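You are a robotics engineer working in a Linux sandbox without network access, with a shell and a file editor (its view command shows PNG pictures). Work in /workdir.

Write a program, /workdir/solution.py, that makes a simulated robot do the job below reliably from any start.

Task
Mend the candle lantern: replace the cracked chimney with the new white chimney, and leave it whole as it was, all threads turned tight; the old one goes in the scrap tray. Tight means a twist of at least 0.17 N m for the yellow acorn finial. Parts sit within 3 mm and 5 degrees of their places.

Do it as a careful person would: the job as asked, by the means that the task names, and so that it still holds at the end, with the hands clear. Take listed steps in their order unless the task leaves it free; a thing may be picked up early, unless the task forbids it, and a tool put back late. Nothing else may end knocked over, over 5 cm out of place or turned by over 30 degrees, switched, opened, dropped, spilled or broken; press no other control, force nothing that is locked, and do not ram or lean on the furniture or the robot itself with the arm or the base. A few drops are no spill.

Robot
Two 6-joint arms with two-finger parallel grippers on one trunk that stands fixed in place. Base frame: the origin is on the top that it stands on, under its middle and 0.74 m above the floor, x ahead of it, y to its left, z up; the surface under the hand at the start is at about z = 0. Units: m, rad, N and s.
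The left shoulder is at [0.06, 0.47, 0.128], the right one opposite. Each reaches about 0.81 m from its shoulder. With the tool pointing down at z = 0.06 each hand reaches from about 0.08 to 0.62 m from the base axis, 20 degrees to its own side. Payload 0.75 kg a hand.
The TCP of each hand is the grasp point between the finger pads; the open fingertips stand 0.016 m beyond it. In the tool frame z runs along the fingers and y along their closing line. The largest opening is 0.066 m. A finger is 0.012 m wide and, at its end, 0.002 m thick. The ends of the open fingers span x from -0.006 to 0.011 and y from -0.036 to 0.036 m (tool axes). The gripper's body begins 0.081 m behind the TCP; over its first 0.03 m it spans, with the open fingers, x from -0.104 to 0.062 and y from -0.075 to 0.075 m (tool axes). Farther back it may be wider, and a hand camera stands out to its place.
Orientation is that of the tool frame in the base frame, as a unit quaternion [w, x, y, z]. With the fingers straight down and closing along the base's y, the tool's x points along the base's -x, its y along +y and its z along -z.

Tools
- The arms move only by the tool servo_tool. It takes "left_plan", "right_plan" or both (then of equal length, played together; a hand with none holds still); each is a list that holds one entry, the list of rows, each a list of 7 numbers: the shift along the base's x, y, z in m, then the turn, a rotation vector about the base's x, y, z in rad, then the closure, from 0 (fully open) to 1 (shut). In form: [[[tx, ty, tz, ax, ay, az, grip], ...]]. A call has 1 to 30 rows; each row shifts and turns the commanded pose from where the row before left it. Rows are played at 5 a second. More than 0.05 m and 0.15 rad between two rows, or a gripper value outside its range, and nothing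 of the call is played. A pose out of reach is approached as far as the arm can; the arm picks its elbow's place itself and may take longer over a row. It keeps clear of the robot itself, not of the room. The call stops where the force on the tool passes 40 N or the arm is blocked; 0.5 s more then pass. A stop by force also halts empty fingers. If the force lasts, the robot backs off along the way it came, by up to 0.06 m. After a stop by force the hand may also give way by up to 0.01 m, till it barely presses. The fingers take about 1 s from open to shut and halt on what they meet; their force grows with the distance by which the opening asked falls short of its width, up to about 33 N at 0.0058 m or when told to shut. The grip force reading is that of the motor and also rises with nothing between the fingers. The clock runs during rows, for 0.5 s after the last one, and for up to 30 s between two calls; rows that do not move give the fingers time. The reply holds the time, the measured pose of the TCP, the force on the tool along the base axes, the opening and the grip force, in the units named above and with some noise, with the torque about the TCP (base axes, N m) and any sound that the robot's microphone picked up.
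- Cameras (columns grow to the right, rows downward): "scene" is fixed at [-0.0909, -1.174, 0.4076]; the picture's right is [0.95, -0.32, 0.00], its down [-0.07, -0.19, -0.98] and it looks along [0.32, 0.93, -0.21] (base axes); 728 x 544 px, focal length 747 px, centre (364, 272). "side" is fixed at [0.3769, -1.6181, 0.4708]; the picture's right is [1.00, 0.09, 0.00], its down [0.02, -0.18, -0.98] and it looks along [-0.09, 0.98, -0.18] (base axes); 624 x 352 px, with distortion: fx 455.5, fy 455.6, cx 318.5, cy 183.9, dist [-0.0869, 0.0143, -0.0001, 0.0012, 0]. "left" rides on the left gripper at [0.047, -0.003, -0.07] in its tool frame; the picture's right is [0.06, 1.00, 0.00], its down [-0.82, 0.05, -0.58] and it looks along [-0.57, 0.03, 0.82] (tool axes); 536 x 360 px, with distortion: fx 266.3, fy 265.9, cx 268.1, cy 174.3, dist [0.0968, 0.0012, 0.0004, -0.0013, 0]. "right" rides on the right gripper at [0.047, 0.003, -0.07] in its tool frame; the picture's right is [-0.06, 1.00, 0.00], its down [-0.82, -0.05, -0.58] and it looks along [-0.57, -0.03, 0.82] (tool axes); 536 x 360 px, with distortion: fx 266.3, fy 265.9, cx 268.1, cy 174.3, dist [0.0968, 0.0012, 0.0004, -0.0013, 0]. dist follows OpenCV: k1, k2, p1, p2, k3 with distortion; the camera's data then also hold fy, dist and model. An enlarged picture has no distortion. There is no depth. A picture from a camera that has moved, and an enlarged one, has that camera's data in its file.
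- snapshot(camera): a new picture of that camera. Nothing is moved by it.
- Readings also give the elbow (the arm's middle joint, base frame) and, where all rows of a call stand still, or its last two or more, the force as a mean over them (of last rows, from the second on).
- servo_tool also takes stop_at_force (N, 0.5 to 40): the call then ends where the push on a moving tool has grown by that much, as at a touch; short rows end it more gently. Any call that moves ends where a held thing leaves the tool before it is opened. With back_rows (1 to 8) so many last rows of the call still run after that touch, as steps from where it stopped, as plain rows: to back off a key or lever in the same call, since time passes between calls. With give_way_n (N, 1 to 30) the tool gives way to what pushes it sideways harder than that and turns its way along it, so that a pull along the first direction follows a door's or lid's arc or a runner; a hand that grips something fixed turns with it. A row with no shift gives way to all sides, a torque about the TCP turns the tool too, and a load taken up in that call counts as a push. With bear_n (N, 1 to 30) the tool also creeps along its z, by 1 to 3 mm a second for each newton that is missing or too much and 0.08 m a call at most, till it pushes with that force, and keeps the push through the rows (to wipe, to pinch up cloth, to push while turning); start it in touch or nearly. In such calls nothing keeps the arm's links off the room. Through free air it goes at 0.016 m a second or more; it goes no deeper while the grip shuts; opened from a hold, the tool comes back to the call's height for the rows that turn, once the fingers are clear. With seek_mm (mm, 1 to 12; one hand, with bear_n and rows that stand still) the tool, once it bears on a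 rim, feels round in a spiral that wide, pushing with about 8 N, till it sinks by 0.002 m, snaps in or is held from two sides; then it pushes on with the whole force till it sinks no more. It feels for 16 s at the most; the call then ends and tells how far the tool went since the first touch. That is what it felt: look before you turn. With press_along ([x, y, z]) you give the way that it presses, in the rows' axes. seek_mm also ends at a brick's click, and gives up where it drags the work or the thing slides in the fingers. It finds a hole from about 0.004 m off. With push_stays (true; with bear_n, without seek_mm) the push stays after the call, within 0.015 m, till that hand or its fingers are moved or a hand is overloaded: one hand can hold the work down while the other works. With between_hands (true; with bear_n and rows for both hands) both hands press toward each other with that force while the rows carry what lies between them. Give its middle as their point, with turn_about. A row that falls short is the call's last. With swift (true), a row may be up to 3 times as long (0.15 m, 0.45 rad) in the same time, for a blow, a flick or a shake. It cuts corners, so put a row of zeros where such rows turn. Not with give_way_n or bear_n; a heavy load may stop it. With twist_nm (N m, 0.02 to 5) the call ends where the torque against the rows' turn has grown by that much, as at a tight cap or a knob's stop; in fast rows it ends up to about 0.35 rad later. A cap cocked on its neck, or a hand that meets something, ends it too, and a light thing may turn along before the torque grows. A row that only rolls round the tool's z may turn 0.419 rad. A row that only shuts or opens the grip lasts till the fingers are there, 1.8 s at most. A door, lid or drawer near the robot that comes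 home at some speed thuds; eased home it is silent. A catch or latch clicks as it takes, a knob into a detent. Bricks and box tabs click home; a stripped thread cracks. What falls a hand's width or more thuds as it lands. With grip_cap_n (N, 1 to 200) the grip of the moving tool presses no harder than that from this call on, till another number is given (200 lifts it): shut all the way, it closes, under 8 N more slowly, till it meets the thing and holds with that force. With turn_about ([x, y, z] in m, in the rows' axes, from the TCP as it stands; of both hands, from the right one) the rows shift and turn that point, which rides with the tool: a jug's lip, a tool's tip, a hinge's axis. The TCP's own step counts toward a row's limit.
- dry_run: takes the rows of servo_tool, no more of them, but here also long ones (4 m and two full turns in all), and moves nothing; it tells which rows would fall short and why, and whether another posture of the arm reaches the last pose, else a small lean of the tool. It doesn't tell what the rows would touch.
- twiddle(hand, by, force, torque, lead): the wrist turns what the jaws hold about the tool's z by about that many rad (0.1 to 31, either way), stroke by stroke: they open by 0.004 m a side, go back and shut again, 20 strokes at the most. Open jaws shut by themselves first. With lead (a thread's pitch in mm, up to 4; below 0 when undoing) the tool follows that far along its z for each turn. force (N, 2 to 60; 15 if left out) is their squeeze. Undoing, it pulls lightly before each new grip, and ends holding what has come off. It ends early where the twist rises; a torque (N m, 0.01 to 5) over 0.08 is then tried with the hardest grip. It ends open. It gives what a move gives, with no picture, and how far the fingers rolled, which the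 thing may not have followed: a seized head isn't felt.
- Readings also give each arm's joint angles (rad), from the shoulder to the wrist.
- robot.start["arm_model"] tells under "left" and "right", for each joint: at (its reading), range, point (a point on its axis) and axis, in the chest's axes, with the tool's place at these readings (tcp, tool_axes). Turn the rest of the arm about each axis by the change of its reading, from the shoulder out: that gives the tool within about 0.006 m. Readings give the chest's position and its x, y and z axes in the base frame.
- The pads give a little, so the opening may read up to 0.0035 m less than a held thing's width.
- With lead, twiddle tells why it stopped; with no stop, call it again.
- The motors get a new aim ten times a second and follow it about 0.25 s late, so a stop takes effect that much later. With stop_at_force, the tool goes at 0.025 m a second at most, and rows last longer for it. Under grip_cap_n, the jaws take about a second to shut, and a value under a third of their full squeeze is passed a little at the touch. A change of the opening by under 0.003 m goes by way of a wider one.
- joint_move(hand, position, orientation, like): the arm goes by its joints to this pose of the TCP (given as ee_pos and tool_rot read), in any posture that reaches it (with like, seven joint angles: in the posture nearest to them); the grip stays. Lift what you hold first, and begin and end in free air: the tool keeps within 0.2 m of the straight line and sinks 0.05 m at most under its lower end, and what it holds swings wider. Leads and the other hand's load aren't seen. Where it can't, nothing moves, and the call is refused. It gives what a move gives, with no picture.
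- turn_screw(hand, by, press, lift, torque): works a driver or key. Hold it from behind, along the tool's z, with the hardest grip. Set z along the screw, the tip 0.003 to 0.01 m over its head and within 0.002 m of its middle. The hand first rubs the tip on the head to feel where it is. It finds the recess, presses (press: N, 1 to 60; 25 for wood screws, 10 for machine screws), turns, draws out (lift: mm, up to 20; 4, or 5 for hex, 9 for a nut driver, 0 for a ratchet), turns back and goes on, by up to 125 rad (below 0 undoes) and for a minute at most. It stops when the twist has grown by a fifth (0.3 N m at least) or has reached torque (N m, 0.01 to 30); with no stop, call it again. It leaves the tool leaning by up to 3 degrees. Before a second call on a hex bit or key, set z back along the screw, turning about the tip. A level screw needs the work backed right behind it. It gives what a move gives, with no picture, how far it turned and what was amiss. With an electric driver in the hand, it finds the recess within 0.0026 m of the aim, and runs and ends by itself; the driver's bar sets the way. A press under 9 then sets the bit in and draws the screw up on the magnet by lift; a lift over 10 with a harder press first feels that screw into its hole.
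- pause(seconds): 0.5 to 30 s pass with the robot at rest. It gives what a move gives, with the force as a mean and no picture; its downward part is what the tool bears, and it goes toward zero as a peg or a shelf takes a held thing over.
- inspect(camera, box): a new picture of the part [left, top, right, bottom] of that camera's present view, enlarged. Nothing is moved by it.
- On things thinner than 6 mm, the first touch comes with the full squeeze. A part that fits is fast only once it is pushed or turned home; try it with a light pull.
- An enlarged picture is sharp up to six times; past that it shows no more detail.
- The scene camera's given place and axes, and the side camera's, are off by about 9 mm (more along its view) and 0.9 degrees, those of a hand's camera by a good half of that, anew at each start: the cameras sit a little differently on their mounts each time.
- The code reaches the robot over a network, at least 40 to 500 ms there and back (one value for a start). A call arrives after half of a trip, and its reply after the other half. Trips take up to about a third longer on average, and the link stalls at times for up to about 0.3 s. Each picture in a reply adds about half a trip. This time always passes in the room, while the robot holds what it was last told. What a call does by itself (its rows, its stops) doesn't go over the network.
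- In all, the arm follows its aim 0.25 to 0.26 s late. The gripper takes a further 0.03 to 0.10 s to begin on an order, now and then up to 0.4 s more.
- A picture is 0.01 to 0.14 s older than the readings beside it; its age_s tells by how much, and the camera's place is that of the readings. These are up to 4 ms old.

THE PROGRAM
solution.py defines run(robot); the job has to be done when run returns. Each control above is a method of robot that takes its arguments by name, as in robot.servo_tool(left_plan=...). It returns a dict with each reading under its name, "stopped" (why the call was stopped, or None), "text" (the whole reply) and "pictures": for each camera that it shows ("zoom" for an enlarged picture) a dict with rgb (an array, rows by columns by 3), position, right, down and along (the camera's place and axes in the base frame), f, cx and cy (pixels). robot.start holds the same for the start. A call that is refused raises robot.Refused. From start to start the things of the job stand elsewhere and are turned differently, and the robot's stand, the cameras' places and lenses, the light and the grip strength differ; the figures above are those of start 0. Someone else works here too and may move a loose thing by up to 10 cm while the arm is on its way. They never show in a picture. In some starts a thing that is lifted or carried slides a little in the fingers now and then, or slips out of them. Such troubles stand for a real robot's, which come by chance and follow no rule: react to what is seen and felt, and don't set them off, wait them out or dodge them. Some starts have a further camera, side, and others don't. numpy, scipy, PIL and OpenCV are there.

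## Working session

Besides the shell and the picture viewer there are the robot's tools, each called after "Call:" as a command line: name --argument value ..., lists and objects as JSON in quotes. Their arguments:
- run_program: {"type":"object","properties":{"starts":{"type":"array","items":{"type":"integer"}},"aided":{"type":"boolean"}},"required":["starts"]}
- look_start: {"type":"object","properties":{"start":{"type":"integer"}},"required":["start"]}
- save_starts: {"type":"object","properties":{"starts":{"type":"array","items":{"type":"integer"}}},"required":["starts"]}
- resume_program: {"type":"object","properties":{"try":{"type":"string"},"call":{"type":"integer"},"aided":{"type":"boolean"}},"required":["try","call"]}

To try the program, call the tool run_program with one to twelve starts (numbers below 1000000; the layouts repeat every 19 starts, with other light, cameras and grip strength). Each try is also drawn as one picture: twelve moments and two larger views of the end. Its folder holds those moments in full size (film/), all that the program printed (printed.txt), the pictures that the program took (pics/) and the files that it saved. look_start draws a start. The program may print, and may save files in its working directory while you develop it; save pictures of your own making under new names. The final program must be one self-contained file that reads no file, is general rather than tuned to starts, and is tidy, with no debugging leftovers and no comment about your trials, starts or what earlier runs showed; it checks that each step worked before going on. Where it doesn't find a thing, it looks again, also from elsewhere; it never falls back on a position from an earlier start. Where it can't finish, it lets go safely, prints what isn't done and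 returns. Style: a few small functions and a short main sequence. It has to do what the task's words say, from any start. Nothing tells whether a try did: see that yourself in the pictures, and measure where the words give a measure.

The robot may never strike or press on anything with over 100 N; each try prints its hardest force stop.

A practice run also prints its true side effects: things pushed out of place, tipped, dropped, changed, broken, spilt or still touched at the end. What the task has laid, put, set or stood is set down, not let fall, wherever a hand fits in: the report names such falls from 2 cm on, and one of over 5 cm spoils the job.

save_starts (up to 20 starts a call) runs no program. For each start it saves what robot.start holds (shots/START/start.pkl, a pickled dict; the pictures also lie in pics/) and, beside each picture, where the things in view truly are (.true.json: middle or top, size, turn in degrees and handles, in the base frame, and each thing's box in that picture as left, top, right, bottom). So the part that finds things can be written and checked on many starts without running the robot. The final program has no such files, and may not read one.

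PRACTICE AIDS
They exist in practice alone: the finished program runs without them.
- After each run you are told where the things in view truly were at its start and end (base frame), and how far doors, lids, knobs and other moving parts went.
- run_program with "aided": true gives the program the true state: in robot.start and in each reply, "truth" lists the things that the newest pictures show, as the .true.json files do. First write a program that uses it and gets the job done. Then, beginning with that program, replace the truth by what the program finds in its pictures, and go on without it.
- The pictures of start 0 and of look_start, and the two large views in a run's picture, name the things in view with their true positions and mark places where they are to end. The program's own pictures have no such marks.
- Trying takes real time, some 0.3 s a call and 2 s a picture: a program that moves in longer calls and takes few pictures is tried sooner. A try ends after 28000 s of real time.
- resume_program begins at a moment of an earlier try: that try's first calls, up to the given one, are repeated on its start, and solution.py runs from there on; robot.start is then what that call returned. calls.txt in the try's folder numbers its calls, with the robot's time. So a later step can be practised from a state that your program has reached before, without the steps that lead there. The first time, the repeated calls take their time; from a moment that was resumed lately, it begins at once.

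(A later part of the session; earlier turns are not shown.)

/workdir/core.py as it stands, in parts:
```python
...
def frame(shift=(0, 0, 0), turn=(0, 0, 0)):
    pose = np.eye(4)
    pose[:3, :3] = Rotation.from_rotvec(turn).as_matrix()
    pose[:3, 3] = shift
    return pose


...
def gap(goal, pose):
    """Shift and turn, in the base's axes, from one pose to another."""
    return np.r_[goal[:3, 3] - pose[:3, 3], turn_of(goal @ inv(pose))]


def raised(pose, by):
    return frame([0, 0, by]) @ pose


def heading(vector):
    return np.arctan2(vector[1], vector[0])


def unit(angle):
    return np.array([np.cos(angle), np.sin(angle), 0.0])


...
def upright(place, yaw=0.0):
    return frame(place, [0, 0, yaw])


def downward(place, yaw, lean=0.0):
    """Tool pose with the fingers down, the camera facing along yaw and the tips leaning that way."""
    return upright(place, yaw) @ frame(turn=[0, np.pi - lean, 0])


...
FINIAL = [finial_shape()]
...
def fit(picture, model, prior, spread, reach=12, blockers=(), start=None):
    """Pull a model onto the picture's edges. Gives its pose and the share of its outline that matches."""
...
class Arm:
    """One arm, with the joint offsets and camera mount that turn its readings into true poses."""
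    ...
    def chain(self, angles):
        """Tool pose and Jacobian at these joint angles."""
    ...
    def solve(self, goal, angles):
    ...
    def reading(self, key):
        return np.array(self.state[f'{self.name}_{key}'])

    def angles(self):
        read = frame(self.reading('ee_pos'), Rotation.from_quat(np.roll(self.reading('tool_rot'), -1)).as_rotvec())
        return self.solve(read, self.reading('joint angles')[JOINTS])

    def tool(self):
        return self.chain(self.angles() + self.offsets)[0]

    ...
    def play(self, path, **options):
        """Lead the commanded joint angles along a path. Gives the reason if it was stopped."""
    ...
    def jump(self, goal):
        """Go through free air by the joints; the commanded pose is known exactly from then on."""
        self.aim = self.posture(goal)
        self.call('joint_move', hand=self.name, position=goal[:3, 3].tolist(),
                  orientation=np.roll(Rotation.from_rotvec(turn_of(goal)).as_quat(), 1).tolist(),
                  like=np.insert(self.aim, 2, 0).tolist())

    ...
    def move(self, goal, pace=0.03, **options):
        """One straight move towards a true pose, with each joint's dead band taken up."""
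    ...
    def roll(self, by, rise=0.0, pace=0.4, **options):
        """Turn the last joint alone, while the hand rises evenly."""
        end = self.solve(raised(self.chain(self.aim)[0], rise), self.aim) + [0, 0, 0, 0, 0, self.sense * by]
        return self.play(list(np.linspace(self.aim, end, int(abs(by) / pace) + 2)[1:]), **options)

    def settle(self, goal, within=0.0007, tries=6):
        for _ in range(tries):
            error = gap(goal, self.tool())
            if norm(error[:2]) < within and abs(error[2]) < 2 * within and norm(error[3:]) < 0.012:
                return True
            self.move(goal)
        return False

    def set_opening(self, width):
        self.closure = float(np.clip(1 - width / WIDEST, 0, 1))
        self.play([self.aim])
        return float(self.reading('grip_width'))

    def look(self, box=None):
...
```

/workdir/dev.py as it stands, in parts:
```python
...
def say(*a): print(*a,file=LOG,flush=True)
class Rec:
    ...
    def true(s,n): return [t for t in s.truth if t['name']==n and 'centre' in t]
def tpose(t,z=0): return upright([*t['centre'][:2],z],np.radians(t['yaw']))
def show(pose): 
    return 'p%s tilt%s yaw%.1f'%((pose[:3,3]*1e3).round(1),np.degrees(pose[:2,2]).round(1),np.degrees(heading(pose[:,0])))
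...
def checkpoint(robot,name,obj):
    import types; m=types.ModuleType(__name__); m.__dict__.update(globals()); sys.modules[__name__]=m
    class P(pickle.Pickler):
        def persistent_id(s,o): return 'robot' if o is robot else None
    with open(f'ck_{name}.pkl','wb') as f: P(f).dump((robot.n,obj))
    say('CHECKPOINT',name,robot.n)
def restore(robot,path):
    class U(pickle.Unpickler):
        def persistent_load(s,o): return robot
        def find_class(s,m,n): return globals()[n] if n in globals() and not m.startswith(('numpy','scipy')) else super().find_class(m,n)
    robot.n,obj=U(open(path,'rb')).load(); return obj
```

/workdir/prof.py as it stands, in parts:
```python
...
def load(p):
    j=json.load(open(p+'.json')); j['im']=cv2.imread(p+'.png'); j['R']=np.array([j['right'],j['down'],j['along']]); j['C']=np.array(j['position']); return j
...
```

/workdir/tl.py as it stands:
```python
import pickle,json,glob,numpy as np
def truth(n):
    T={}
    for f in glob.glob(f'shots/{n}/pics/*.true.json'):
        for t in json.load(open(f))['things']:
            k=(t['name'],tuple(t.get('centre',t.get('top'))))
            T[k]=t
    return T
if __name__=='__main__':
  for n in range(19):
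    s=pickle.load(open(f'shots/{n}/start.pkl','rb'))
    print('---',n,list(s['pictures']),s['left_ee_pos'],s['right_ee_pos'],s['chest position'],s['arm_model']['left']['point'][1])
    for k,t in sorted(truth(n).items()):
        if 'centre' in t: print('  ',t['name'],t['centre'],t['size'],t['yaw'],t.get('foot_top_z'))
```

```bash
cd /workdir && cat > exp.py <<'E'
def fin(robot,a):
    t=a.tool()[:3,3]
    f=min(robot.true('yellow acorn finial'),key=lambda f:norm((f['centre']-t)[:2])); l=robot.true('black candle lantern')
    say('FIN',f['centre'],f['yaw'],f['tilt'],f['foot_top_z'],'LAN',[(x['centre'],x['yaw'],x['tilt']) for x in l],show(a.tool()))
def centre(robot,a,F,q6):
    F,q=fit(a.look(),FINIAL,F,[.004,.004,.002,.005,.005,.001],12); fin(robot,a)
    goal=downward(F[:3,3]+[0,0,.024],heading(F[:3,3]-a.shoulder)-q6)
    say('finial',q,show(F),'off',gap(goal,a.tool())*1e3)
    a.settle(goal,.001); return F
def run(robot):
    st=robot.start
    robot=Rec(robot); robot.start=pickle.load(open('/workdir/shots/14/start.pkl','rb'))
    a=Arm(robot,'right'); a.state=st; a.aim=a.angles(); a.closure=1.0
    a.offsets=np.radians([-0.001,0.4656,0.1046,-1.2034,-0.8079,-1.7444]); m=np.array([-0.8134,0.382,0.9325,5.3089,0.9706,-2.9285])/1e3
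    a.mount=frame(m[:3],m[3:])@a.mount
    a.roll(3.6,-.002,twist_nm=.1)
    a.set_opening(.036); a.move(raised(a.tool(),.04)); F=upright([.2177,-.113,.161])
    a.jump(downward(F[:3,3]+[0,0,.07],heading(F[:3,3]-a.shoulder)+2.9))
    a.settle(downward(F[:3,3]+[0,0,.05],heading(F[:3,3]-a.shoulder)+2.9))
    F=centre(robot,a,F,-2.9);F=centre(robot,a,F,-2.9); a.set_opening(0)
    a.play([a.solve(raised(a.chain(a.aim)[0],-.003),a.aim)])
    checkpoint(robot,'near',(a,F))
    for i in range(8):
        s=a.roll(.7,0,pace=.1,twist_nm=.1); a.look(); fin(robot,a)
        if s: break
    for i in range(14):
        a.play([a.aim+[0,0,0,0,0,.03]]*6); say('lag',(a.aim-a.angles())[5]); a.look(); fin(robot,a)
E
cat core.py dev.py exp.py > solution.py
```

```text
(no output)
```

Call:
resume_program --try "009_start14" --call 110 --aided true

```text
start 14: the program ran to its end; ended at 282 s after 51 calls; force stops 0; side effects: finial is still touched; picture: runs/011_start14/film.png
truly, at the start (base frame, m): black candle lantern middle [0.259, -0.071, 0.084], turned -107.0 degrees; white chimney middle [0.436, -0.043, 0.062], turned 113.0 degrees; round lantern roof middle [0.259, -0.071, 0.189], turned -107.0 degrees; yellow acorn finial middle [0.319, -0.089, 0.175], turned -107.0 degrees; yellow acorn finial middle [0.245, -0.011, 0.175], turned -107.0 degrees; yellow acorn finial middle [0.214, -0.114, 0.175], turned -107.0 degrees; cracked chimney middle [0.259, -0.071, 0.086], turned -107.0 degrees; scrap tray top [0.294, -0.337, 0.004], turned 105.0 degrees; black dowel leg middle [0.301, 0.464, 0.048], turned -90.0 degrees; woolly sheep body middle [0.405, 0.495, 0.03], turned -90.0 degrees; black dowel leg middle [0.301, 0.516, 0.048], turned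 -90.0 degrees; black dowel leg middle [0.249, 0.464, 0.048], turned -90.0 degrees; black dowel leg middle [0.249, 0.516, 0.048], turned -90.0 degrees; scrap tray middle [0.294, -0.337, 0.015], turned 105.0 degrees; red drilled plinth middle [0.335, 0.3, 0.02], turned -90.0 degrees; finished sample sheep middle [0.565, 0.32, 0.097], turned -102.0 degrees
truly, at the end (base frame, m): black candle lantern middle [0.263, -0.079, 0.084], turned -119.0 degrees; white chimney middle [0.436, -0.043, 0.062], turned 113.0 degrees; round lantern roof middle [0.263, -0.079, 0.189], turned -119.0 degrees; yellow acorn finial middle [0.317, -0.109, 0.175], turned -119.0 degrees; yellow acorn finial middle [0.262, -0.017, 0.175], turned -119.0 degrees; yellow acorn finial middle [0.209, -0.111, 0.175], turned 3.0 degrees; cracked chimney middle [0.263, -0.079, 0.086], turned -120.0 degrees; scrap tray top [0.294, -0.337, 0.004], turned 105.0 degrees; black dowel leg middle [0.301, 0.464, 0.048], turned -90.0 degrees; black dowel leg middle [0.301, 0.516, 0.048], turned -90.0 degrees; black dowel leg middle [0.249, 0.464, 0.048], turned -90.0 degrees; black dowel leg middle [0.249, 0.516, 0.048], turned -90.0 degrees; black sheep head middle [0.26, 0.142, 0.041], turned -90.0 degrees; woolly sheep body middle [0.405, 0.495, 0.03], turned -90.0 degrees; scrap tray middle [0.294, -0.337, 0.015], turned 105.0 degrees; wooden crow middle [0.35, 0.124, 0.041], turned -90.0 degrees
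```

```bash
cd /workdir && d=$(ls -d runs/* | tail -1); ls $d; cut -c1-320 $d/log.txt | grep -v "w 0.03"
```

```text
calls.txt
ck_near.pkl
film
film.png
log.txt
pics
printed.txt
solution.py
   [1] servo_tool right t=208.0 (5s) {'twist_nm': 0.1} q [1.154, 0.127, 1.532, 0.033, 1.527, 2.211] z 0.1919 F [-0.6, -1.3, -0.1] Tz 0.06 w 0.0235 32.8  
   [4] joint_move right t=216.0 (3s) {'position': [0.2177, -0.113, 0.231], 'orientation': [6.123233995736766e-17, 0.897352149761399, 0.44131521537172935, -5.494697189566468e-17], 'like': [1.1558265249682935, 0.10319585512743402, 0.0, 1.432858673340156, -0.0001935595111044512, 1.604715517737157, -2.900307014496719]} q [
FIN [0.211, -0.113, 0.176] -106.0 0 [0.161, 0.192] LAN [([0.256, -0.07, 0.084], -106.0, 0)] p[ 218.3 -112.8  210.1] tilt[ 0.1 -0. ] yaw52.9
finial 1.0 p[ 216.3 -114.1  161.3] tilt[ 0. -0.] yaw0.0 off [ -2.0005  -1.221  -24.7792   0.7664   1.2858  -6.1088]
FIN [0.211, -0.113, 0.176] -106.0 0 [0.161, 0.192] LAN [([0.256, -0.07, 0.084], -106.0, 0)] p[ 215.5 -114.1  186.1] tilt[-0.2  0.3] yaw52.4
finial 1.0 p[ 216.1 -114.1  161.4] tilt[ 0. -0.] yaw-0.0 off [ 0.6541 -0.0138 -0.6108 -5.7477 -4.0206  1.5624]
   [10] servo_tool right t=223.6 (2s)  q [1.155, 0.094, 1.581, 0.026, 1.466, -2.871] z 0.1898 F [-1.2, -2.8, 1.8] Tz -0.03 w 0.0235 32.7  
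   [11] servo_tool right t=224.8 (2s)  q [1.155, 0.093, 1.585, 0.026, 1.459, -2.871] z 0.1897 F [-0.1, -1.3, 11.1] Tz -0.02 w 0.0235 33.3  
CHECKPOINT near 11
   [12] servo_tool right t=227.1 (5s) {'twist_nm': 0.1} q [1.155, 0.094, 1.583, 0.026, 1.463, -2.171] z 0.1895 F [0.1, -1.3, 5.9] Tz 0.04 w 0.0234 32.9  
FIN [0.211, -0.112, 0.176] -146.0 0 [0.161, 0.192] LAN [([0.256, -0.07, 0.084], -107.0, 0)] p[ 215.9 -113.6  185.8] tilt[-0.1  0.4] yaw12.2
   [14] servo_tool right t=230.1 (4s) {'twist_nm': 0.1} q [1.155, 0.094, 1.583, 0.026, 1.463, -1.47] z 0.1894 F [-2.4, -6.0, 3.6] Tz 0.03 w 0.0234 33.0  
FIN [0.211, -0.112, 0.176] 173.0 0 [0.16, 0.191] LAN [([0.256, -0.07, 0.084], -107.0, 0)] p[ 215.8 -113.6  185.7] tilt[-0.2  0.4] yaw-27.8
   [16] servo_tool right t=233.1 (5s) {'twist_nm': 0.1} q [1.157, 0.094, 1.583, 0.026, 1.463, -0.768] z 0.1893 F [-2.2, -6.8, 2.5] Tz -0.01 w 0.0234 33.2  
FIN [0.211, -0.112, 0.176] 133.0 0 [0.16, 0.191] LAN [([0.256, -0.069, 0.084], -107.0, 0)] p[ 215.7 -113.3  185.5] tilt[-0.2  0.4] yaw-68.1
   [18] servo_tool right t=236.2 (7s) {'twist_nm': 0.1} q [1.157, 0.094, 1.583, 0.026, 1.463, -0.077] z 0.1891 F [-2.0, -5.2, 3.3] Tz 0.03 w 0.0234 33.4  
FIN [0.211, -0.112, 0.176] 93.0 0 [0.16, 0.191] LAN [([0.256, -0.069, 0.084], -107.0, 0)] p[ 215.5 -113.2  185.3] tilt[-0.2  0.5] yaw-107.8
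   [20] servo_tool right t=239.2 (5s) {'twist_nm': 0.1} q [1.157, 0.096, 1.585, 0.026, 1.461, 0.628] z 0.1889 F [0.0, 0.9, 6.0] Tz 0.04 w 0.0234 33.1  
FIN [0.211, -0.112, 0.176] 53.0 0 [0.16, 0.191] LAN [([0.256, -0.069, 0.084], -107.0, 0)] p[ 215.4 -113.   185.1] tilt[-0.2  0.4] yaw-148.0
   [22] servo_tool right t=242.0 (5s) {'twist_nm': 0.1} q [1.157, 0.096, 1.585, 0.026, 1.459, 1.072] z 0.1888 F [-0.1, -1.4, 3.0] Tz -0.1 w 0.0235 32.7 stopped in row 6 (right hand): the torque grew by the amount asked; the commanded pose is now the measured one {'stopped in row 6 (right hand)': 'the torque grew by the
FIN [0.211, -0.112, 0.175] 25.0 0 [0.16, 0.191] LAN [([0.256, -0.069, 0.084], -107.0, 0)] p[ 215.5 -112.9  185. ] tilt[-0.1  0.4] yaw-173.4
   [24] servo_tool right t=244.7 (4s)  q [1.159, 0.094, 1.585, 0.026, 1.459, 1.072] z 0.1888 F [-0.1, 0.4, 1.4] Tz 0.17 w 0.0234 32.8  
lag 0.03208047631597877
FIN [0.211, -0.112, 0.175] 25.0 0 [0.16, 0.191] LAN [([0.256, -0.069, 0.084], -107.0, 0)] p[ 215.4 -113.2  185.1] tilt[-0.1  0.4] yaw-173.3
   [26] servo_tool right t=247.5 (4s)  q [1.159, 0.094, 1.585, 0.024, 1.459, 1.096] z 0.1888 F [-0.5, -0.9, 0.7] Tz 0.19 w 0.0234 33.0  
lag 0.036478070174305044
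FIN [0.21, -0.111, 0.175] 23.0 0 [0.16, 0.191] LAN [([0.256, -0.069, 0.084], -107.0, 0)] p[ 215.4 -113.1  185.1] tilt[-0.1  0.5] yaw-174.8
   [28] servo_tool right t=250.3 (5s)  q [1.159, 0.094, 1.585, 0.024, 1.459, 1.127] z 0.1888 F [-0.4, -0.7, 0.4] Tz 0.21 w 0.0234 32.9  
lag 0.03510476305876753
FIN [0.21, -0.111, 0.175] 21.0 0 [0.16, 0.191] LAN [([0.256, -0.069, 0.084], -107.0, 0)] p[ 215.3 -113.   185.1] tilt[0.  0.5] yaw-176.5
   [30] servo_tool right t=253.1 (4s)  q [1.159, 0.094, 1.585, 0.024, 1.459, 1.157] z 0.1888 F [1.0, 1.9, 0.5] Tz 0.2 w 0.0234 33.0  
lag 0.03643166736659542
FIN [0.21, -0.111, 0.175] 20.0 0 [0.16, 0.191] LAN [([0.256, -0.069, 0.084], -107.0, 0)] p[ 215.3 -112.9  185.1] tilt[0.  0.4] yaw-178.1
   [32] servo_tool right t=255.8 (4s)  q [1.161, 0.094, 1.585, 0.024, 1.459, 1.189] z 0.1888 F [-0.8, 0.1, -0.1] Tz 0.21 w 0.0234 32.9  
lag 0.033825345099063764
FIN [0.21, -0.111, 0.175] 18.0 0 [0.16, 0.191] LAN [([0.256, -0.07, 0.084], -108.0, 0)] p[ 215.1 -112.8  185.1] tilt[0.1 0.4] yaw-180.0
   [34] servo_tool right t=258.6 (4s)  q [1.161, 0.094, 1.585, 0.023, 1.457, 1.218] z 0.1888 F [-0.7, -0.3, -0.3] Tz 0.21 w 0.0234 33.5  
lag 0.033920784843982865
FIN [0.21, -0.111, 0.175] 16.0 0 [0.16, 0.191] LAN [([0.257, -0.07, 0.084], -109.0, 0)] p[ 214.9 -112.6  185.1] tilt[0.2 0.5] yaw178.4
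   [36] servo_tool right t=261.4 (4s)  q [1.162, 0.094, 1.585, 0.023, 1.457, 1.246] z 0.1887 F [0.8, 1.0, 1.1] Tz 0.2 w 0.0234 32.3  
lag 0.03418888347412641
FIN [0.21, -0.111, 0.175] 15.0 0 [0.16, 0.191] LAN [([0.258, -0.071, 0.084], -110.0, 0)] p[ 215.  -112.2  185. ] tilt[0.2 0.6] yaw176.7
   [38] servo_tool right t=264.3 (5s)  q [1.162, 0.096, 1.585, 0.023, 1.459, 1.272] z 0.1887 F [-0.5, -0.9, 0.6] Tz 0.22 w 0.0234 32.9  
lag 0.038512042093730825
FIN [0.21, -0.111, 0.175] 13.0 0 [0.16, 0.191] LAN [([0.258, -0.072, 0.084], -111.0, 0)] p[ 214.8 -112.4  185. ] tilt[0.1 0.5] yaw175.2
   [40] servo_tool right t=267.1 (6s)  q [1.162, 0.094, 1.585, 0.023, 1.459, 1.311] z 0.1887 F [0.8, 1.8, 0.6] Tz 0.23 w 0.0234 32.8  
lag 0.03019789939668982
FIN [0.21, -0.111, 0.175] 11.0 0 [0.16, 0.191] LAN [([0.259, -0.073, 0.084], -113.0, 0)] p[ 214.6 -112.3  185. ] tilt[0.2 0.4] yaw173.2
   [42] servo_tool right t=269.9 (5s)  q [1.162, 0.094, 1.585, 0.021, 1.457, 1.344] z 0.1887 F [-0.5, -0.2, 0.4] Tz 0.18 w 0.0234 33.2  
lag 0.02810195990687836
FIN [0.21, -0.111, 0.175] 10.0 0 [0.16, 0.191] LAN [([0.26, -0.074, 0.084], -114.0, 0)] p[ 214.6 -112.3  185. ] tilt[0.2 0.4] yaw171.3
   [44] servo_tool right t=272.8 (4s)  q [1.164, 0.094, 1.585, 0.021, 1.457, 1.375] z 0.1888 F [0.9, -0.5, -0.9] Tz 0.2 w 0.0234 33.2  
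lag 0.027708846417208166
FIN [0.21, -0.111, 0.175] 8.0 0 [0.16, 0.191] LAN [([0.261, -0.076, 0.084], -115.0, 0)] p[ 214.6 -112.2  185.1] tilt[0.2 0.4] yaw169.6
   [46] servo_tool right t=275.6 (5s)  q [1.164, 0.096, 1.585, 0.021, 1.457, 1.403] z 0.1887 F [-0.4, -3.2, -0.7] Tz 0.2 w 0.0234 33.0  
lag 0.029521224000675028
FIN [0.21, -0.111, 0.175] 6.0 0 [0.16, 0.191] LAN [([0.262, -0.077, 0.084], -117.0, 0)] p[ 214.6 -112.1  185. ] tilt[0.2 0.4] yaw168.0
   [48] servo_tool right t=278.4 (6s)  q [1.164, 0.096, 1.583, 0.021, 1.457, 1.424] z 0.1887 F [0.0, 0.8, 2.1] Tz 0.26 w 0.0234 33.1  
lag 0.03918390032699737
FIN [0.21, -0.111, 0.175] 5.0 0 [0.16, 0.191] LAN [([0.262, -0.077, 0.084], -117.0, 0)] p[ 214.7 -111.9  185. ] tilt[0.2 0.4] yaw166.8
   [50] servo_tool right t=281.1 (4s)  q [1.164, 0.096, 1.583, 0.021, 1.461, 1.461] z 0.1888 F [-2.2, -4.4, 0.5] Tz 0.18 w 0.0234 33.7  
lag 0.030115139585739747
FIN [0.209, -0.111, 0.175] 3.0 0 [0.16, 0.191] LAN [([0.263, -0.079, 0.084], -119.0, 0)] p[ 214.1 -112.   185.1] tilt[0.1 0.3] yaw164.6
```

```bash
cd /workdir && head -3 runs/011_start14/calls.txt | cut -c1-150; sed -n '108,124p' runs/011_start14/calls.txt | cut -c1-150; wc -l runs/011_start14/calls.txt; python3 - <<'E'
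s=open('exp.py').read()
s=s[:s.index('def run(')]+'''def run(robot):
    robot=Rec(robot); a,F=restore(robot,'/workdir/runs/011_start14/ck_near.pkl')
    a.roll(3.0,0,twist_nm=.1)
    s=a.roll(1.5,0,pace=.1,twist_nm=.1)
    for i in range(6):
        a.play([a.solve(raised(a.chain(a.aim)[0],-.002),a.aim)]*3)
        if a.reading('contact_force')[2]>18: break
    a.look(); fin(robot,a)
    for i in range(24):
        a.play([a.aim+[0,0,0,0,0,.04]]*5); say('lag',(a.aim-a.angles())[5],[l for l in a.state['text'].split('\\n') if 'sound' in l or 'crack' in l]); a.look(); fin(robot,a)
'''
open('exp.py','w').write(s)
E
cat core.py dev.py exp.py > solution.py
```

```text
1 1.2 s joint_move
2 1.6 s snapshot
3 4.2 s joint_move
108 208.1 s servo_tool
109 210.3 s servo_tool
110 204.8 s snapshot
111 208.0 s servo_tool
112 209.4 s servo_tool
113 211.2 s servo_tool
114 216.0 s joint_move
115 217.6 s servo_tool
116 218.1 s snapshot
117 219.9 s servo_tool
118 221.3 s servo_tool
119 221.8 s snapshot
120 223.6 s servo_tool
121 224.8 s servo_tool
122 227.1 s servo_tool
123 227.6 s snapshot
124 230.1 s servo_tool
161 runs/011_start14/calls.txt
```

Call:
resume_program --try "011_start14" --call 121 --aided true

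```text
start 14: the program ran to its end; ended at 303 s after 57 calls; force stops 0; side effects: finial is still touched; picture: runs/012_start14/film.png
truly, at the start (base frame, m): black candle lantern middle [0.259, -0.071, 0.084], turned -107.0 degrees; white chimney middle [0.436, -0.043, 0.062], turned 113.0 degrees; round lantern roof middle [0.259, -0.071, 0.189], turned -107.0 degrees; yellow acorn finial middle [0.319, -0.089, 0.175], turned -107.0 degrees; yellow acorn finial middle [0.245, -0.011, 0.175], turned -107.0 degrees; yellow acorn finial middle [0.214, -0.114, 0.175], turned -107.0 degrees; cracked chimney middle [0.259, -0.071, 0.086], turned -107.0 degrees; scrap tray top [0.294, -0.337, 0.004], turned 105.0 degrees; black dowel leg middle [0.301, 0.464, 0.048], turned -90.0 degrees; woolly sheep body middle [0.405, 0.495, 0.03], turned -90.0 degrees; black dowel leg middle [0.301, 0.516, 0.048], turned -90.0 degrees; black dowel leg middle [0.249, 0.464, 0.048], turned -90.0 degrees; black dowel leg middle [0.249, 0.516, 0.048], turned -90.0 degrees; scrap tray middle [0.294, -0.337, 0.015], turned 105.0 degrees; red drilled plinth middle [0.335, 0.3, 0.02], turned -90.0 degrees; finished sample sheep middle [0.565, 0.32, 0.097], turned -102.0 degrees
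truly, at the end (base frame, m): black candle lantern middle [0.257, -0.07, 0.084], turned -109.0 degrees; white chimney middle [0.436, -0.043, 0.062], turned 113.0 degrees; round lantern roof middle [0.257, -0.07, 0.189], turned -109.0 degrees; yellow acorn finial middle [0.315, -0.09, 0.175], turned -109.0 degrees; yellow acorn finial middle [0.245, -0.009, 0.175], turned -109.0 degrees; yellow acorn finial middle [0.21, -0.11, 0.175], turned 10.0 degrees; cracked chimney middle [0.257, -0.07, 0.086], turned -110.0 degrees; scrap tray top [0.294, -0.337, 0.004], turned 105.0 degrees; black dowel leg middle [0.301, 0.464, 0.048], turned -90.0 degrees; black dowel leg middle [0.301, 0.516, 0.048], turned -90.0 degrees; black dowel leg middle [0.249, 0.464, 0.048], turned -90.0 degrees; black dowel leg middle [0.249, 0.516, 0.048], turned -90.0 degrees; black sheep head middle [0.26, 0.142, 0.041], turned -90.0 degrees; woolly sheep body middle [0.405, 0.495, 0.03], turned -90.0 degrees; scrap tray middle [0.294, -0.337, 0.015], turned 105.0 degrees; wooden crow middle [0.35, 0.124, 0.041], turned -90.0 degrees
```

```bash
cd /workdir && d=$(ls -d runs/* | tail -1); cut -c1-260 $d/log.txt | sed -e 's/servo_tool right//' -e 's/LAN \[(//' -e 's/tilt\[.*\]//'
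```

```text
   [12]  t=227.1 (6s) {'twist_nm': 0.1} q [1.157, 0.094, 1.585, 0.024, 1.461, 0.129] z 0.1892 F [0.6, 0.1, 9.7] Tz 0.06 w 0.0237 32.8  
   [13]  t=230.5 (9s) {'twist_nm': 0.1} q [1.159, 0.094, 1.585, 0.024, 1.459, 1.079] z 0.189 F [-0.5, 1.2, 1.6] Tz -0.12 w 0.0237 32.8 stopped in row 11 (right hand): the torque grew by the amount asked; the commanded pose is now the measured o
   [14]  t=232.1 (3s)  q [1.159, 0.094, 1.585, 0.024, 1.459, 1.073] z 0.189 F [1.6, 2.3, 4.2] Tz -0.08 w 0.0231 33.1  
   [15]  t=233.7 (4s)  q [1.159, 0.093, 1.588, 0.024, 1.454, 1.063] z 0.1889 F [0.2, 1.9, 9.2] Tz -0.01 w 0.0234 33.3  
   [16]  t=235.4 (4s)  q [1.159, 0.087, 1.595, 0.024, 1.445, 1.058] z 0.1888 F [0.9, 2.7, 10.3] Tz 0.08 w 0.0234 33.0  
   [17]  t=237.0 (5s)  q [1.159, 0.084, 1.599, 0.024, 1.44, 1.056] z 0.1887 F [-0.2, -0.4, 12.9] Tz 0.05 w 0.0234 32.3  
   [18]  t=238.6 (4s)  q [1.159, 0.084, 1.6, 0.024, 1.436, 1.056] z 0.1887 F [-0.2, -1.3, 14.0] Tz 0.08 w 0.0234 32.6  
   [19]  t=240.1 (4s)  q [1.159, 0.08, 1.606, 0.024, 1.431, 1.054] z 0.1884 F [-1.3, -1.4, 15.9] Tz 0.08 w 0.0234 32.7  
FIN [0.211, -0.111, 0.175] 26.0 0 [0.16, 0.191] [0.256, -0.069, 0.084], -107.0, 0)] p[ 215.5 -113.1  184.7]  yaw-172.4
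   [21]  t=242.7 (5s)  q [1.159, 0.08, 1.606, 0.024, 1.429, 1.073] z 0.1884 F [-0.6, -3.0, 13.9] Tz 0.21 w 0.0234 33.4  
lag 0.04380651186292761 []
FIN [0.211, -0.111, 0.175] 25.0 0 [0.16, 0.191] [0.256, -0.069, 0.084], -107.0, 0)] p[ 215.5 -113.   184.7]  yaw-173.5
   [23]  t=245.3 (5s)  q [1.159, 0.08, 1.606, 0.024, 1.429, 1.11] z 0.1883 F [-0.7, -2.8, 14.3] Tz 0.23 w 0.0234 33.2  
lag 0.048524547027296805 []
FIN [0.21, -0.111, 0.175] 23.0 0 [0.16, 0.191] [0.256, -0.069, 0.084], -107.0, 0)] p[ 215.5 -113.   184.6]  yaw-175.6
   [25]  t=247.9 (6s)  q [1.159, 0.08, 1.606, 0.024, 1.429, 1.145] z 0.1883 F [-0.4, -2.9, 15.1] Tz 0.3 w 0.0234 33.4  
lag 0.052962587527053406 []
FIN [0.21, -0.111, 0.175] 21.0 0 [0.16, 0.191] [0.256, -0.069, 0.084], -107.0, 0)] p[ 215.4 -112.8  184.6]  yaw-177.5
   [27]  t=250.5 (5s)  q [1.161, 0.08, 1.606, 0.021, 1.429, 1.189] z 0.1882 F [-2.8, -3.1, 13.9] Tz 0.27 w 0.0234 32.8  
lag 0.04929439842519878 []
FIN [0.21, -0.111, 0.175] 19.0 0 [0.16, 0.191] [0.256, -0.069, 0.084], -107.0, 0)] p[ 215.4 -112.7  184.5]  yaw-179.9
   [29]  t=253.1 (5s)  q [1.161, 0.08, 1.606, 0.021, 1.428, 1.223] z 0.1881 F [-1.4, -2.3, 14.4] Tz 0.33 w 0.0234 32.4  
lag 0.05581077402597656 []
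FIN [0.21, -0.111, 0.175] 17.0 0 [0.16, 0.191] [0.256, -0.069, 0.084], -107.0, 0)] p[ 215.3 -112.6  184.4]  yaw178.1
   [31]  t=255.7 (4s)  q [1.161, 0.08, 1.606, 0.021, 1.428, 1.26] z 0.188 F [-0.9, -2.2, 15.5] Tz 0.31 w 0.0234 33.1  
lag 0.05783715918642396 []
FIN [0.21, -0.111, 0.175] 16.0 0 [0.16, 0.191] [0.256, -0.069, 0.084], -107.0, 0)] p[ 215.2 -112.4  184.3]  yaw176.0
   [33]  t=258.3 (6s)  q [1.161, 0.08, 1.607, 0.021, 1.426, 1.309] z 0.1878 F [0.9, -0.2, 12.0] Tz 0.34 w 0.0237 33.3  
lag 0.04799821350563249 []
FIN [0.21, -0.111, 0.175] 16.0 0 [0.16, 0.191] [0.256, -0.069, 0.084], -107.0, 0)] p[ 215.2 -112.4  184.1]  yaw173.2
   [35]  t=261.0 (6s)  q [1.162, 0.082, 1.607, 0.017, 1.426, 1.354] z 0.1872 F [-0.2, 0.0, 13.4] Tz 0.26 w 0.0238 33.4  
lag 0.04430569921104577 []
FIN [0.21, -0.111, 0.175] 15.0 0 [0.16, 0.191] [0.256, -0.069, 0.084], -107.0, 0)] p[ 215.5 -112.2  183.5]  yaw170.8
   [37]  t=263.6 (4s)  q [1.162, 0.082, 1.607, 0.017, 1.426, 1.393] z 0.187 F [0.4, -1.7, 10.4] Tz 0.25 w 0.0241 32.8  
lag 0.04582056937596124 []
FIN [0.21, -0.111, 0.175] 15.0 0 [0.16, 0.191] [0.256, -0.069, 0.084], -107.0, 0)] p[ 215.4 -112.1  183.3]  yaw168.6
   [39]  t=266.2 (5s)  q [1.162, 0.082, 1.607, 0.017, 1.426, 1.436] z 0.1868 F [-1.6, -4.2, 12.2] Tz 0.21 w 0.0241 33.1  
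lag 0.043159300402084044 []
FIN [0.21, -0.111, 0.175] 15.0 0 [0.16, 0.191] [0.256, -0.069, 0.084], -107.0, 0)] p[ 215.1 -112.1  183.1]  yaw166.1
   [41]  t=268.8 (5s)  q [1.162, 0.084, 1.607, 0.017, 1.426, 1.477] z 0.1865 F [-1.5, -4.9, 9.9] Tz 0.19 w 0.0241 33.0  
lag 0.04025078978978702 []
FIN [0.21, -0.111, 0.175] 15.0 0 [0.16, 0.191] [0.256, -0.069, 0.084], -107.0, 0)] p[ 215.2 -112.1  182.8]  yaw163.7
   [43]  t=271.4 (5s)  q [1.162, 0.086, 1.606, 0.019, 1.426, 1.522] z 0.1862 F [-2.8, -4.7, 9.6] Tz 0.15 w 0.0241 33.4  
lag 0.036492033127792034 []
FIN [0.21, -0.11, 0.175] 15.0 0 [0.16, 0.191] [0.256, -0.068, 0.084], -107.0, 0)] p[ 215.3 -111.9  182.5]  yaw161.2
   [45]  t=274.0 (5s)  q [1.162, 0.086, 1.606, 0.017, 1.426, 1.571] z 0.186 F [0.0, -1.3, 11.0] Tz 0.11 w 0.0242 33.0  
lag 0.025381472445101805 []
FIN [0.21, -0.11, 0.175] 14.0 0 [0.16, 0.191] [0.256, -0.068, 0.084], -107.0, 0)] p[ 215.4 -111.9  182.3]  yaw158.2
   [47]  t=276.5 (5s)  q [1.162, 0.086, 1.607, 0.017, 1.426, 1.609] z 0.1858 F [-1.0, -2.1, 9.7] Tz 0.13 w 0.0241 33.0  
lag 0.02823702365465719 []
FIN [0.21, -0.11, 0.175] 14.0 0 [0.16, 0.191] [0.256, -0.068, 0.084], -107.0, 0)] p[ 215.4 -111.9  182.1]  yaw156.1
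   [49]  t=279.2 (4s)  q [1.166, 0.086, 1.607, 0.014, 1.424, 1.662] z 0.1853 F [0.9, 1.8, 12.4] Tz 0.05 w 0.0234 32.9  
lag 0.01605494529554541 []
FIN [0.21, -0.11, 0.175] 14.0 0 [0.16, 0.191] [0.256, -0.068, 0.084], -107.0, 0)] p[ 215.6 -111.9  181.7]  yaw153.3
   [51]  t=281.7 (6s)  q [1.164, 0.087, 1.607, 0.014, 1.426, 1.695] z 0.1851 F [-0.9, -2.5, 7.3] Tz 0.08 w 0.0237 32.6  
lag 0.024133605825621407 []
FIN [0.21, -0.11, 0.175] 14.0 0 [0.16, 0.191] [0.256, -0.068, 0.084], -107.0, 0)] p[ 215.6 -111.9  181.4]  yaw151.4
   [53]  t=284.4 (5s)  q [1.164, 0.087, 1.607, 0.016, 1.426, 1.724] z 0.1849 F [0.5, -1.3, 10.4] Tz 0.2 w 0.0237 33.0  
lag 0.03327940232259796 []
FIN [0.21, -0.11, 0.175] 14.0 0 [0.16, 0.191] [0.256, -0.068, 0.084], -107.0, 0)] p[ 215.5 -111.8  181.2]  yaw149.6
   [55]  t=286.9 (6s)  q [1.164, 0.087, 1.607, 0.016, 1.426, 1.751] z 0.1848 F [-0.1, -2.2, 8.2] Tz 0.31 w 0.0237 32.9  
lag 0.04767888408251997 []
FIN [0.21, -0.11, 0.175] 14.0 0 [0.16, 0.191] [0.256, -0.068, 0.084], -108.0, 0)] p[ 215.3 -111.6  181.1]  yaw148.2
   [57]  t=289.6 (5s)  q [1.168, 0.089, 1.606, 0.012, 1.428, 1.796] z 0.1848 F [1.3, 2.5, 13.0] Tz 0.28 w 0.0237 32.6  
lag 0.039319324701680536 []
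FIN [0.21, -0.11, 0.175] 13.0 0 [0.16, 0.191] [0.256, -0.069, 0.084], -108.0, 0)] p[ 214.9 -111.7  181.2]  yaw145.7
   [59]  t=292.2 (5s)  q [1.168, 0.089, 1.606, 0.012, 1.428, 1.827] z 0.1848 F [-0.9, -1.2, 6.0] Tz 0.4 w 0.0237 32.9  
lag 0.05051339108529018 []
FIN [0.21, -0.11, 0.175] 12.0 0 [0.16, 0.191] [0.256, -0.069, 0.084], -108.0, 0)] p[ 214.6 -111.6  181.1]  yaw144.0
   [61]  t=294.8 (5s)  q [1.169, 0.089, 1.606, 0.012, 1.428, 1.864] z 0.1847 F [1.2, 1.9, 8.7] Tz 0.38 w 0.0238 32.8  
lag 0.05345766140898767 []
FIN [0.21, -0.11, 0.175] 12.0 0 [0.16, 0.191] [0.257, -0.069, 0.084], -109.0, 0)] p[ 214.4 -111.4  181. ]  yaw141.9
   [63]  t=297.3 (6s)  q [1.169, 0.093, 1.602, 0.012, 1.431, 1.906] z 0.1846 F [-0.4, -2.8, 6.1] Tz 0.37 w 0.0238 33.0  
lag 0.0536379557890585 []
FIN [0.21, -0.11, 0.175] 11.0 0 [0.16, 0.191] [0.257, -0.07, 0.084], -109.0, 0)] p[ 214.3 -111.3  180.9]  yaw139.6
   [65]  t=299.9 (5s)  q [1.169, 0.093, 1.602, 0.014, 1.431, 1.948] z 0.1846 F [0.1, 2.2, 10.0] Tz 0.34 w 0.0239 32.9  
lag 0.05117559014057904 []
FIN [0.21, -0.11, 0.175] 10.0 0 [0.16, 0.191] [0.257, -0.07, 0.084], -109.0, 0)] p[ 214.  -111.   180.9]  yaw137.2
   [67]  t=302.5 (4s)  q [1.171, 0.093, 1.604, 0.014, 1.429, 1.991] z 0.1845 F [0.4, 0.7, 9.4] Tz 0.32 w 0.0239 32.9  
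lag 0.046815929897158215 []
FIN [0.21, -0.11, 0.175] 10.0 0 [0.16, 0.191] [0.257, -0.07, 0.084], -109.0, 0)] p[ 213.6 -110.4  180.8]  yaw134.7
```

```bash
cd /workdir && cat > exp.py <<'E'
def run(robot):
    robot=Rec(robot)
    say(robot.true('yellow acorn finial')[:1],robot.true('scrap tray'),robot.true('round lantern roof'))
    b=Arm(robot,'left'); b.jump(downward([.33,.45,.31],0))
    a=Arm(robot,'right'); a.jump(downward([.25,-.2,.3],.9))
    first=True
    for y in (0.0,-.08,.06):
      for x in (.09,.11,.13,.15,.17,.19):
        g=downward([x,y,.185],heading(np.array([x,y,0])-a.shoulder)); out=''
        for s in (1,-1):
            rows=[[*map(float,gap(g,a.chain(a.aim)[0])),0.5]]+[[0,0,0,0,0,s*.2,0.5]]*14
            r=robot.dry_run(right_plan=[rows])
            if first: say({k:v for k,v in r.items() if not k.startswith(('left','right_','chest'))}); first=False
            out+=' | '+r['text'][:170]
        say(x,y,out)
E
cat core.py dev.py exp.py > solution.py; cat > t8.py <<'E'
from tl import *
for n in range(19):
    T=truth(n); g=lambda s:[t for t in T.values() if t['name']==s and 'centre' in t]
    D=lambda p:'%.0f/%.0f'%(1e3*np.hypot(p[0]-.06,p[1]-.47),1e3*np.hypot(p[0]-.06,p[1]+.47))
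    L=g('black candle lantern')[0]; W=g('white chimney'); R=g('scrap tray')
    print(n,'L',L['centre'][:2],D(L['centre']),'W',W and (W[0]['centre'][:2],D(W[0]['centre'])),'T',R and R[0]['centre'][:2])
E
python3 t8.py
```

```text
0 L [0.345, 0.047] 510/590 W ([0.312, -0.142], '662/414') T [0.275, -0.29]
1 L [0.337, 0.063] 492/601 W ([0.144, 0.006], '472/483') T [0.275, -0.29]
2 L [0.234, -0.001] 502/500 W ([0.386, 0.05], '532/614') T [0.325, -0.34]
3 L [0.224, 0.008] 490/505 W ([0.38, 0.114], '479/666') T [0.325, -0.29]
4 L [0.167, -0.039] 520/444 W ([0.182, -0.23], '711/269') T [0.397, -0.143]
5 L [0.189, 0.057] 433/543 W ([0.365, 0.063], '509/614') T [0.279, -0.189]
6 L [0.182, -0.002] 488/484 W ([0.362, 0.114], '467/657') T [0.26, -0.249]
7 L [0.383, -0.127] 679/471 W ([0.217, -0.233], '720/284') T [0.325, -0.39]
8 L [0.287, 0.051] 477/568 W ([0.244, -0.145], '642/373') T [0.275, -0.29]
9 L [0.266, 0.038] 479/548 W ([0.337, -0.137], '667/433') T [0.275, -0.29]
10 L [0.321, 0.034] 508/568 W ([0.142, -0.161], '636/320') T [0.275, -0.29]
11 L [0.192, 0.008] 480/496 W ([0.402, -0.21], '761/430') T [0.265, -0.217]
12 L [0.179, -0.088] 571/400 W ([0.428, -0.126], '700/504') T [0.325, -0.34]
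13 L [0.222, 0.013] 485/509 W ([0.398, -0.121], '681/486') T [0.275, -0.29]
14 L [0.259, -0.071] 576/446 W ([0.436, -0.043], '636/569') T [0.294, -0.337]
15 L [0.155, 0.0] 480/480 W ([0.143, -0.165], '640/316') T [0.275, -0.29]
16 L [0.389, -0.061] 625/525 W ([0.246, -0.089], '589/424') T [0.325, -0.34]
17 L [0.264, -0.023] 534/491 W ([0.215, -0.211], '698/302') T [0.325, -0.34]
18 L [0.164, -0.048] 528/435 W ([0.369, -0.093], '642/487') T [0.325, -0.29]
```

Call:
run_program --starts '[15]' --aided true

```text
start 15: the program ran to its end; ended at 6 s after 38 calls; force stops 0; side effects: none; picture: runs/013_start15/film.png
truly, at the start (base frame, m): black candle lantern middle [0.155, 0.0, 0.084], turned -88.0 degrees; white chimney middle [0.143, -0.165, 0.062], turned -74.0 degrees; round lantern roof middle [0.155, 0.0, 0.189], turned -88.0 degrees; yellow acorn finial middle [0.217, 0.002, 0.175], turned -88.0 degrees; yellow acorn finial middle [0.123, 0.052, 0.175], turned -88.0 degrees; yellow acorn finial middle [0.126, -0.055, 0.175], turned -88.0 degrees; cracked chimney middle [0.155, 0.0, 0.086], turned -88.0 degrees; scrap tray top [0.275, -0.29, 0.004], turned -90.0 degrees; finished sample sheep middle [0.515, 0.42, 0.097], turned -102.0 degrees; woolly sheep body middle [0.355, 0.595, 0.03], turned -90.0 degrees; black dowel leg middle [0.251, 0.564, 0.048], turned -90.0 degrees; red drilled plinth middle [0.285, 0.4, 0.02], turned -90.0 degrees; scrap tray middle [0.275, -0.29, 0.015], turned -90.0 degrees; black dowel leg middle [0.251, 0.616, 0.048], turned -90.0 degrees; black dowel leg middle [0.199, 0.564, 0.048], turned -90.0 degrees; leaflet middle [0.512, -0.055, 0.133], turned -103.0 degrees
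truly, at the end (base frame, m): black candle lantern middle [0.155, 0.0, 0.084], turned -88.0 degrees; white chimney middle [0.143, -0.165, 0.062], turned -74.0 degrees; round lantern roof middle [0.155, 0.0, 0.189], turned -88.0 degrees; yellow acorn finial middle [0.217, 0.002, 0.175], turned -88.0 degrees; yellow acorn finial middle [0.123, 0.052, 0.175], turned -88.0 degrees; yellow acorn finial middle [0.126, -0.055, 0.175], turned -88.0 degrees; cracked chimney middle [0.155, 0.0, 0.086], turned -88.0 degrees; scrap tray top [0.275, -0.29, 0.004], turned -90.0 degrees; red drilled plinth middle [0.285, 0.4, 0.02], turned -90.0 degrees; black dowel leg middle [0.251, 0.564, 0.048], turned -90.0 degrees; scrap tray middle [0.275, -0.29, 0.015], turned -90.0 degrees; black dowel leg middle [0.199, 0.564, 0.048], turned -90.0 degrees; finished sample sheep middle [0.515, 0.42, 0.097], turned -102.0 degrees; woolly sheep body middle [0.355, 0.595, 0.03], turned -90.0 degrees; black dowel leg middle [0.251, 0.616, 0.048], turned -90.0 degrees; black dowel leg middle [0.199, 0.616, 0.048], turned -90.0 degrees
```

```bash
cd /workdir && d=$(ls -d runs/* | tail -1); cut -c1-900 $d/log.txt | grep -v joint_move | sed -e 's/right hand would fall short: //g' | cut -c1-700
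```

```text
[{'name': 'yellow acorn finial', 'centre': [0.217, 0.002, 0.175], 'size': [0.025, 0.025, 0.031], 'yaw': -88.0, 'tilt': 0, 'foot_top_z': [0.16, 0.191]}] [{'name': 'scrap tray', 'centre': [0.275, -0.29, 0.015], 'size': [0.12, 0.16, 0.03], 'yaw': -90.0, 'tilt': 0, 'foot_top_z': [0.0, 0.03]}] [{'name': 'round lantern roof', 'centre': [0.155, 0.0, 0.189], 'size': [0.156, 0.156, 0.079], 'yaw': -88.0, 'tilt': 0, 'foot_top_z': [0.15, 0.229]}]
{'stopped': None, 'text': 'every row is in reach', 'every row is in reach': '', 'truth': [{'name': 'black candle lantern', 'centre': [0.155, 0.0, 0.084], 'size': [0.164, 0.164, 0.168], 'yaw': -88.0, 'tilt': 0, 'foot_top_z': [0.0, 0.169]}, {'name': 'white chimney', 'centre': [0.143, -0.165, 0.062], 'size': [0.056, 0.056, 0.124], 'yaw': -74.0, 'tilt': 0, 'foot_top_z': [0.0, 0.124]}, {'name': 'round lantern roof', 'centre': [0.155, 0.0, 0.189], 'size': [0.156, 0.156, 0.079], 'yaw': -88.0, 'tilt': 0, 'foot_top_z': [0.15, 0.229]}, {'name': 'yellow acorn finial', 'centre': [0.217, 0.002, 0.175], 'size': [0.025, 0.025, 0.031], 'yaw': -88.0, 'tilt': 0, 'foot_top_z': [0.16, 0.191]}, {'name': 'yellow 
0.09 0.0  | every row is in reach | every row is in reach
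0.11 0.0  | every row is in reach | every row is in reach
0.13 0.0  | every row is in reach | every row is in reach
0.15 0.0  | every row is in reach | every row is in reach
0.17 0.0  | every row is in reach | every row is in reach
0.19 0.0  | every row is in reach | every row is in reach
0.09 -0.08  | every row is in reach | every row is in reach
0.11 -0.08  | every row is in reach | every row is in reach
0.13 -0.08  | every row is in reach | every row is in reach
0.15 -0.08  | every row is in reach | every row is in reach
0.17 -0.08  | every row is in reach | every row is in reach
0.19 -0.08  | every row is in reach | every row is in reach
0.09 0.06  | every row is in reach | every row is in reach
0.11 0.06  | every row is in reach | every row is in reach
0.13 0.06  | every row is in reach | every row is in reach
0.15 0.06  | every row is in reach | every row is in reach
0.17 0.06  | every row is in reach | every row is in reach
0.19 0.06  | every row is in reach | every row is in reach
```

```bash
cd /workdir && df -h . | tail -1 && cat > exp.py <<'E'
def run(robot):
    raw=robot; robot=Rec(robot); L=tpose(robot.true('black candle lantern')[0]); D=[]
    arms={n:Arm(robot,n) for n in('left','right')}
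    def snap(a,tag):
        r=robot.snapshot(camera=a.name); D.append(dict(arm=a.name,tag=tag,pic=r['pictures'][a.name],angles=a.angles(),width=a.reading('grip_width'),truth=r['truth']))
    def at(a,az,r,z,face=None):
        p=a.shoulder+r*unit(az); p[2]=z
        return downward(p,az if face is None else heading(face-p))
    for a in arms.values(): a.jump(at(a,0,.25,.31))
    for n in('left','right'):
        a=arms[n]; sg=a.sense
        for az in (10,45,80):
            a.move(at(a,sg*np.radians(az),.24,.30)); snap(a,'survey')
        d=L[:3,3]-a.shoulder; az=heading(d); R=norm(d[:2])
        for r,side,z in ((min(R-.05,.46),0,.27),(min(R-.1,.42),0.1*sg,.29),(min(R-.1,.42),-.35*sg,.28)):
            a.move(at(a,az+side,r,z,L[:3,3])); snap(a,'near')
        a.move(at(a,0,.25,.31))
    pickle.dump((raw.start,D),open('data.pkl','wb'))
E
cat core.py dev.py exp.py > solution.py
```

```text
/dev/vda        252G  1.7G   80G   3% /
```

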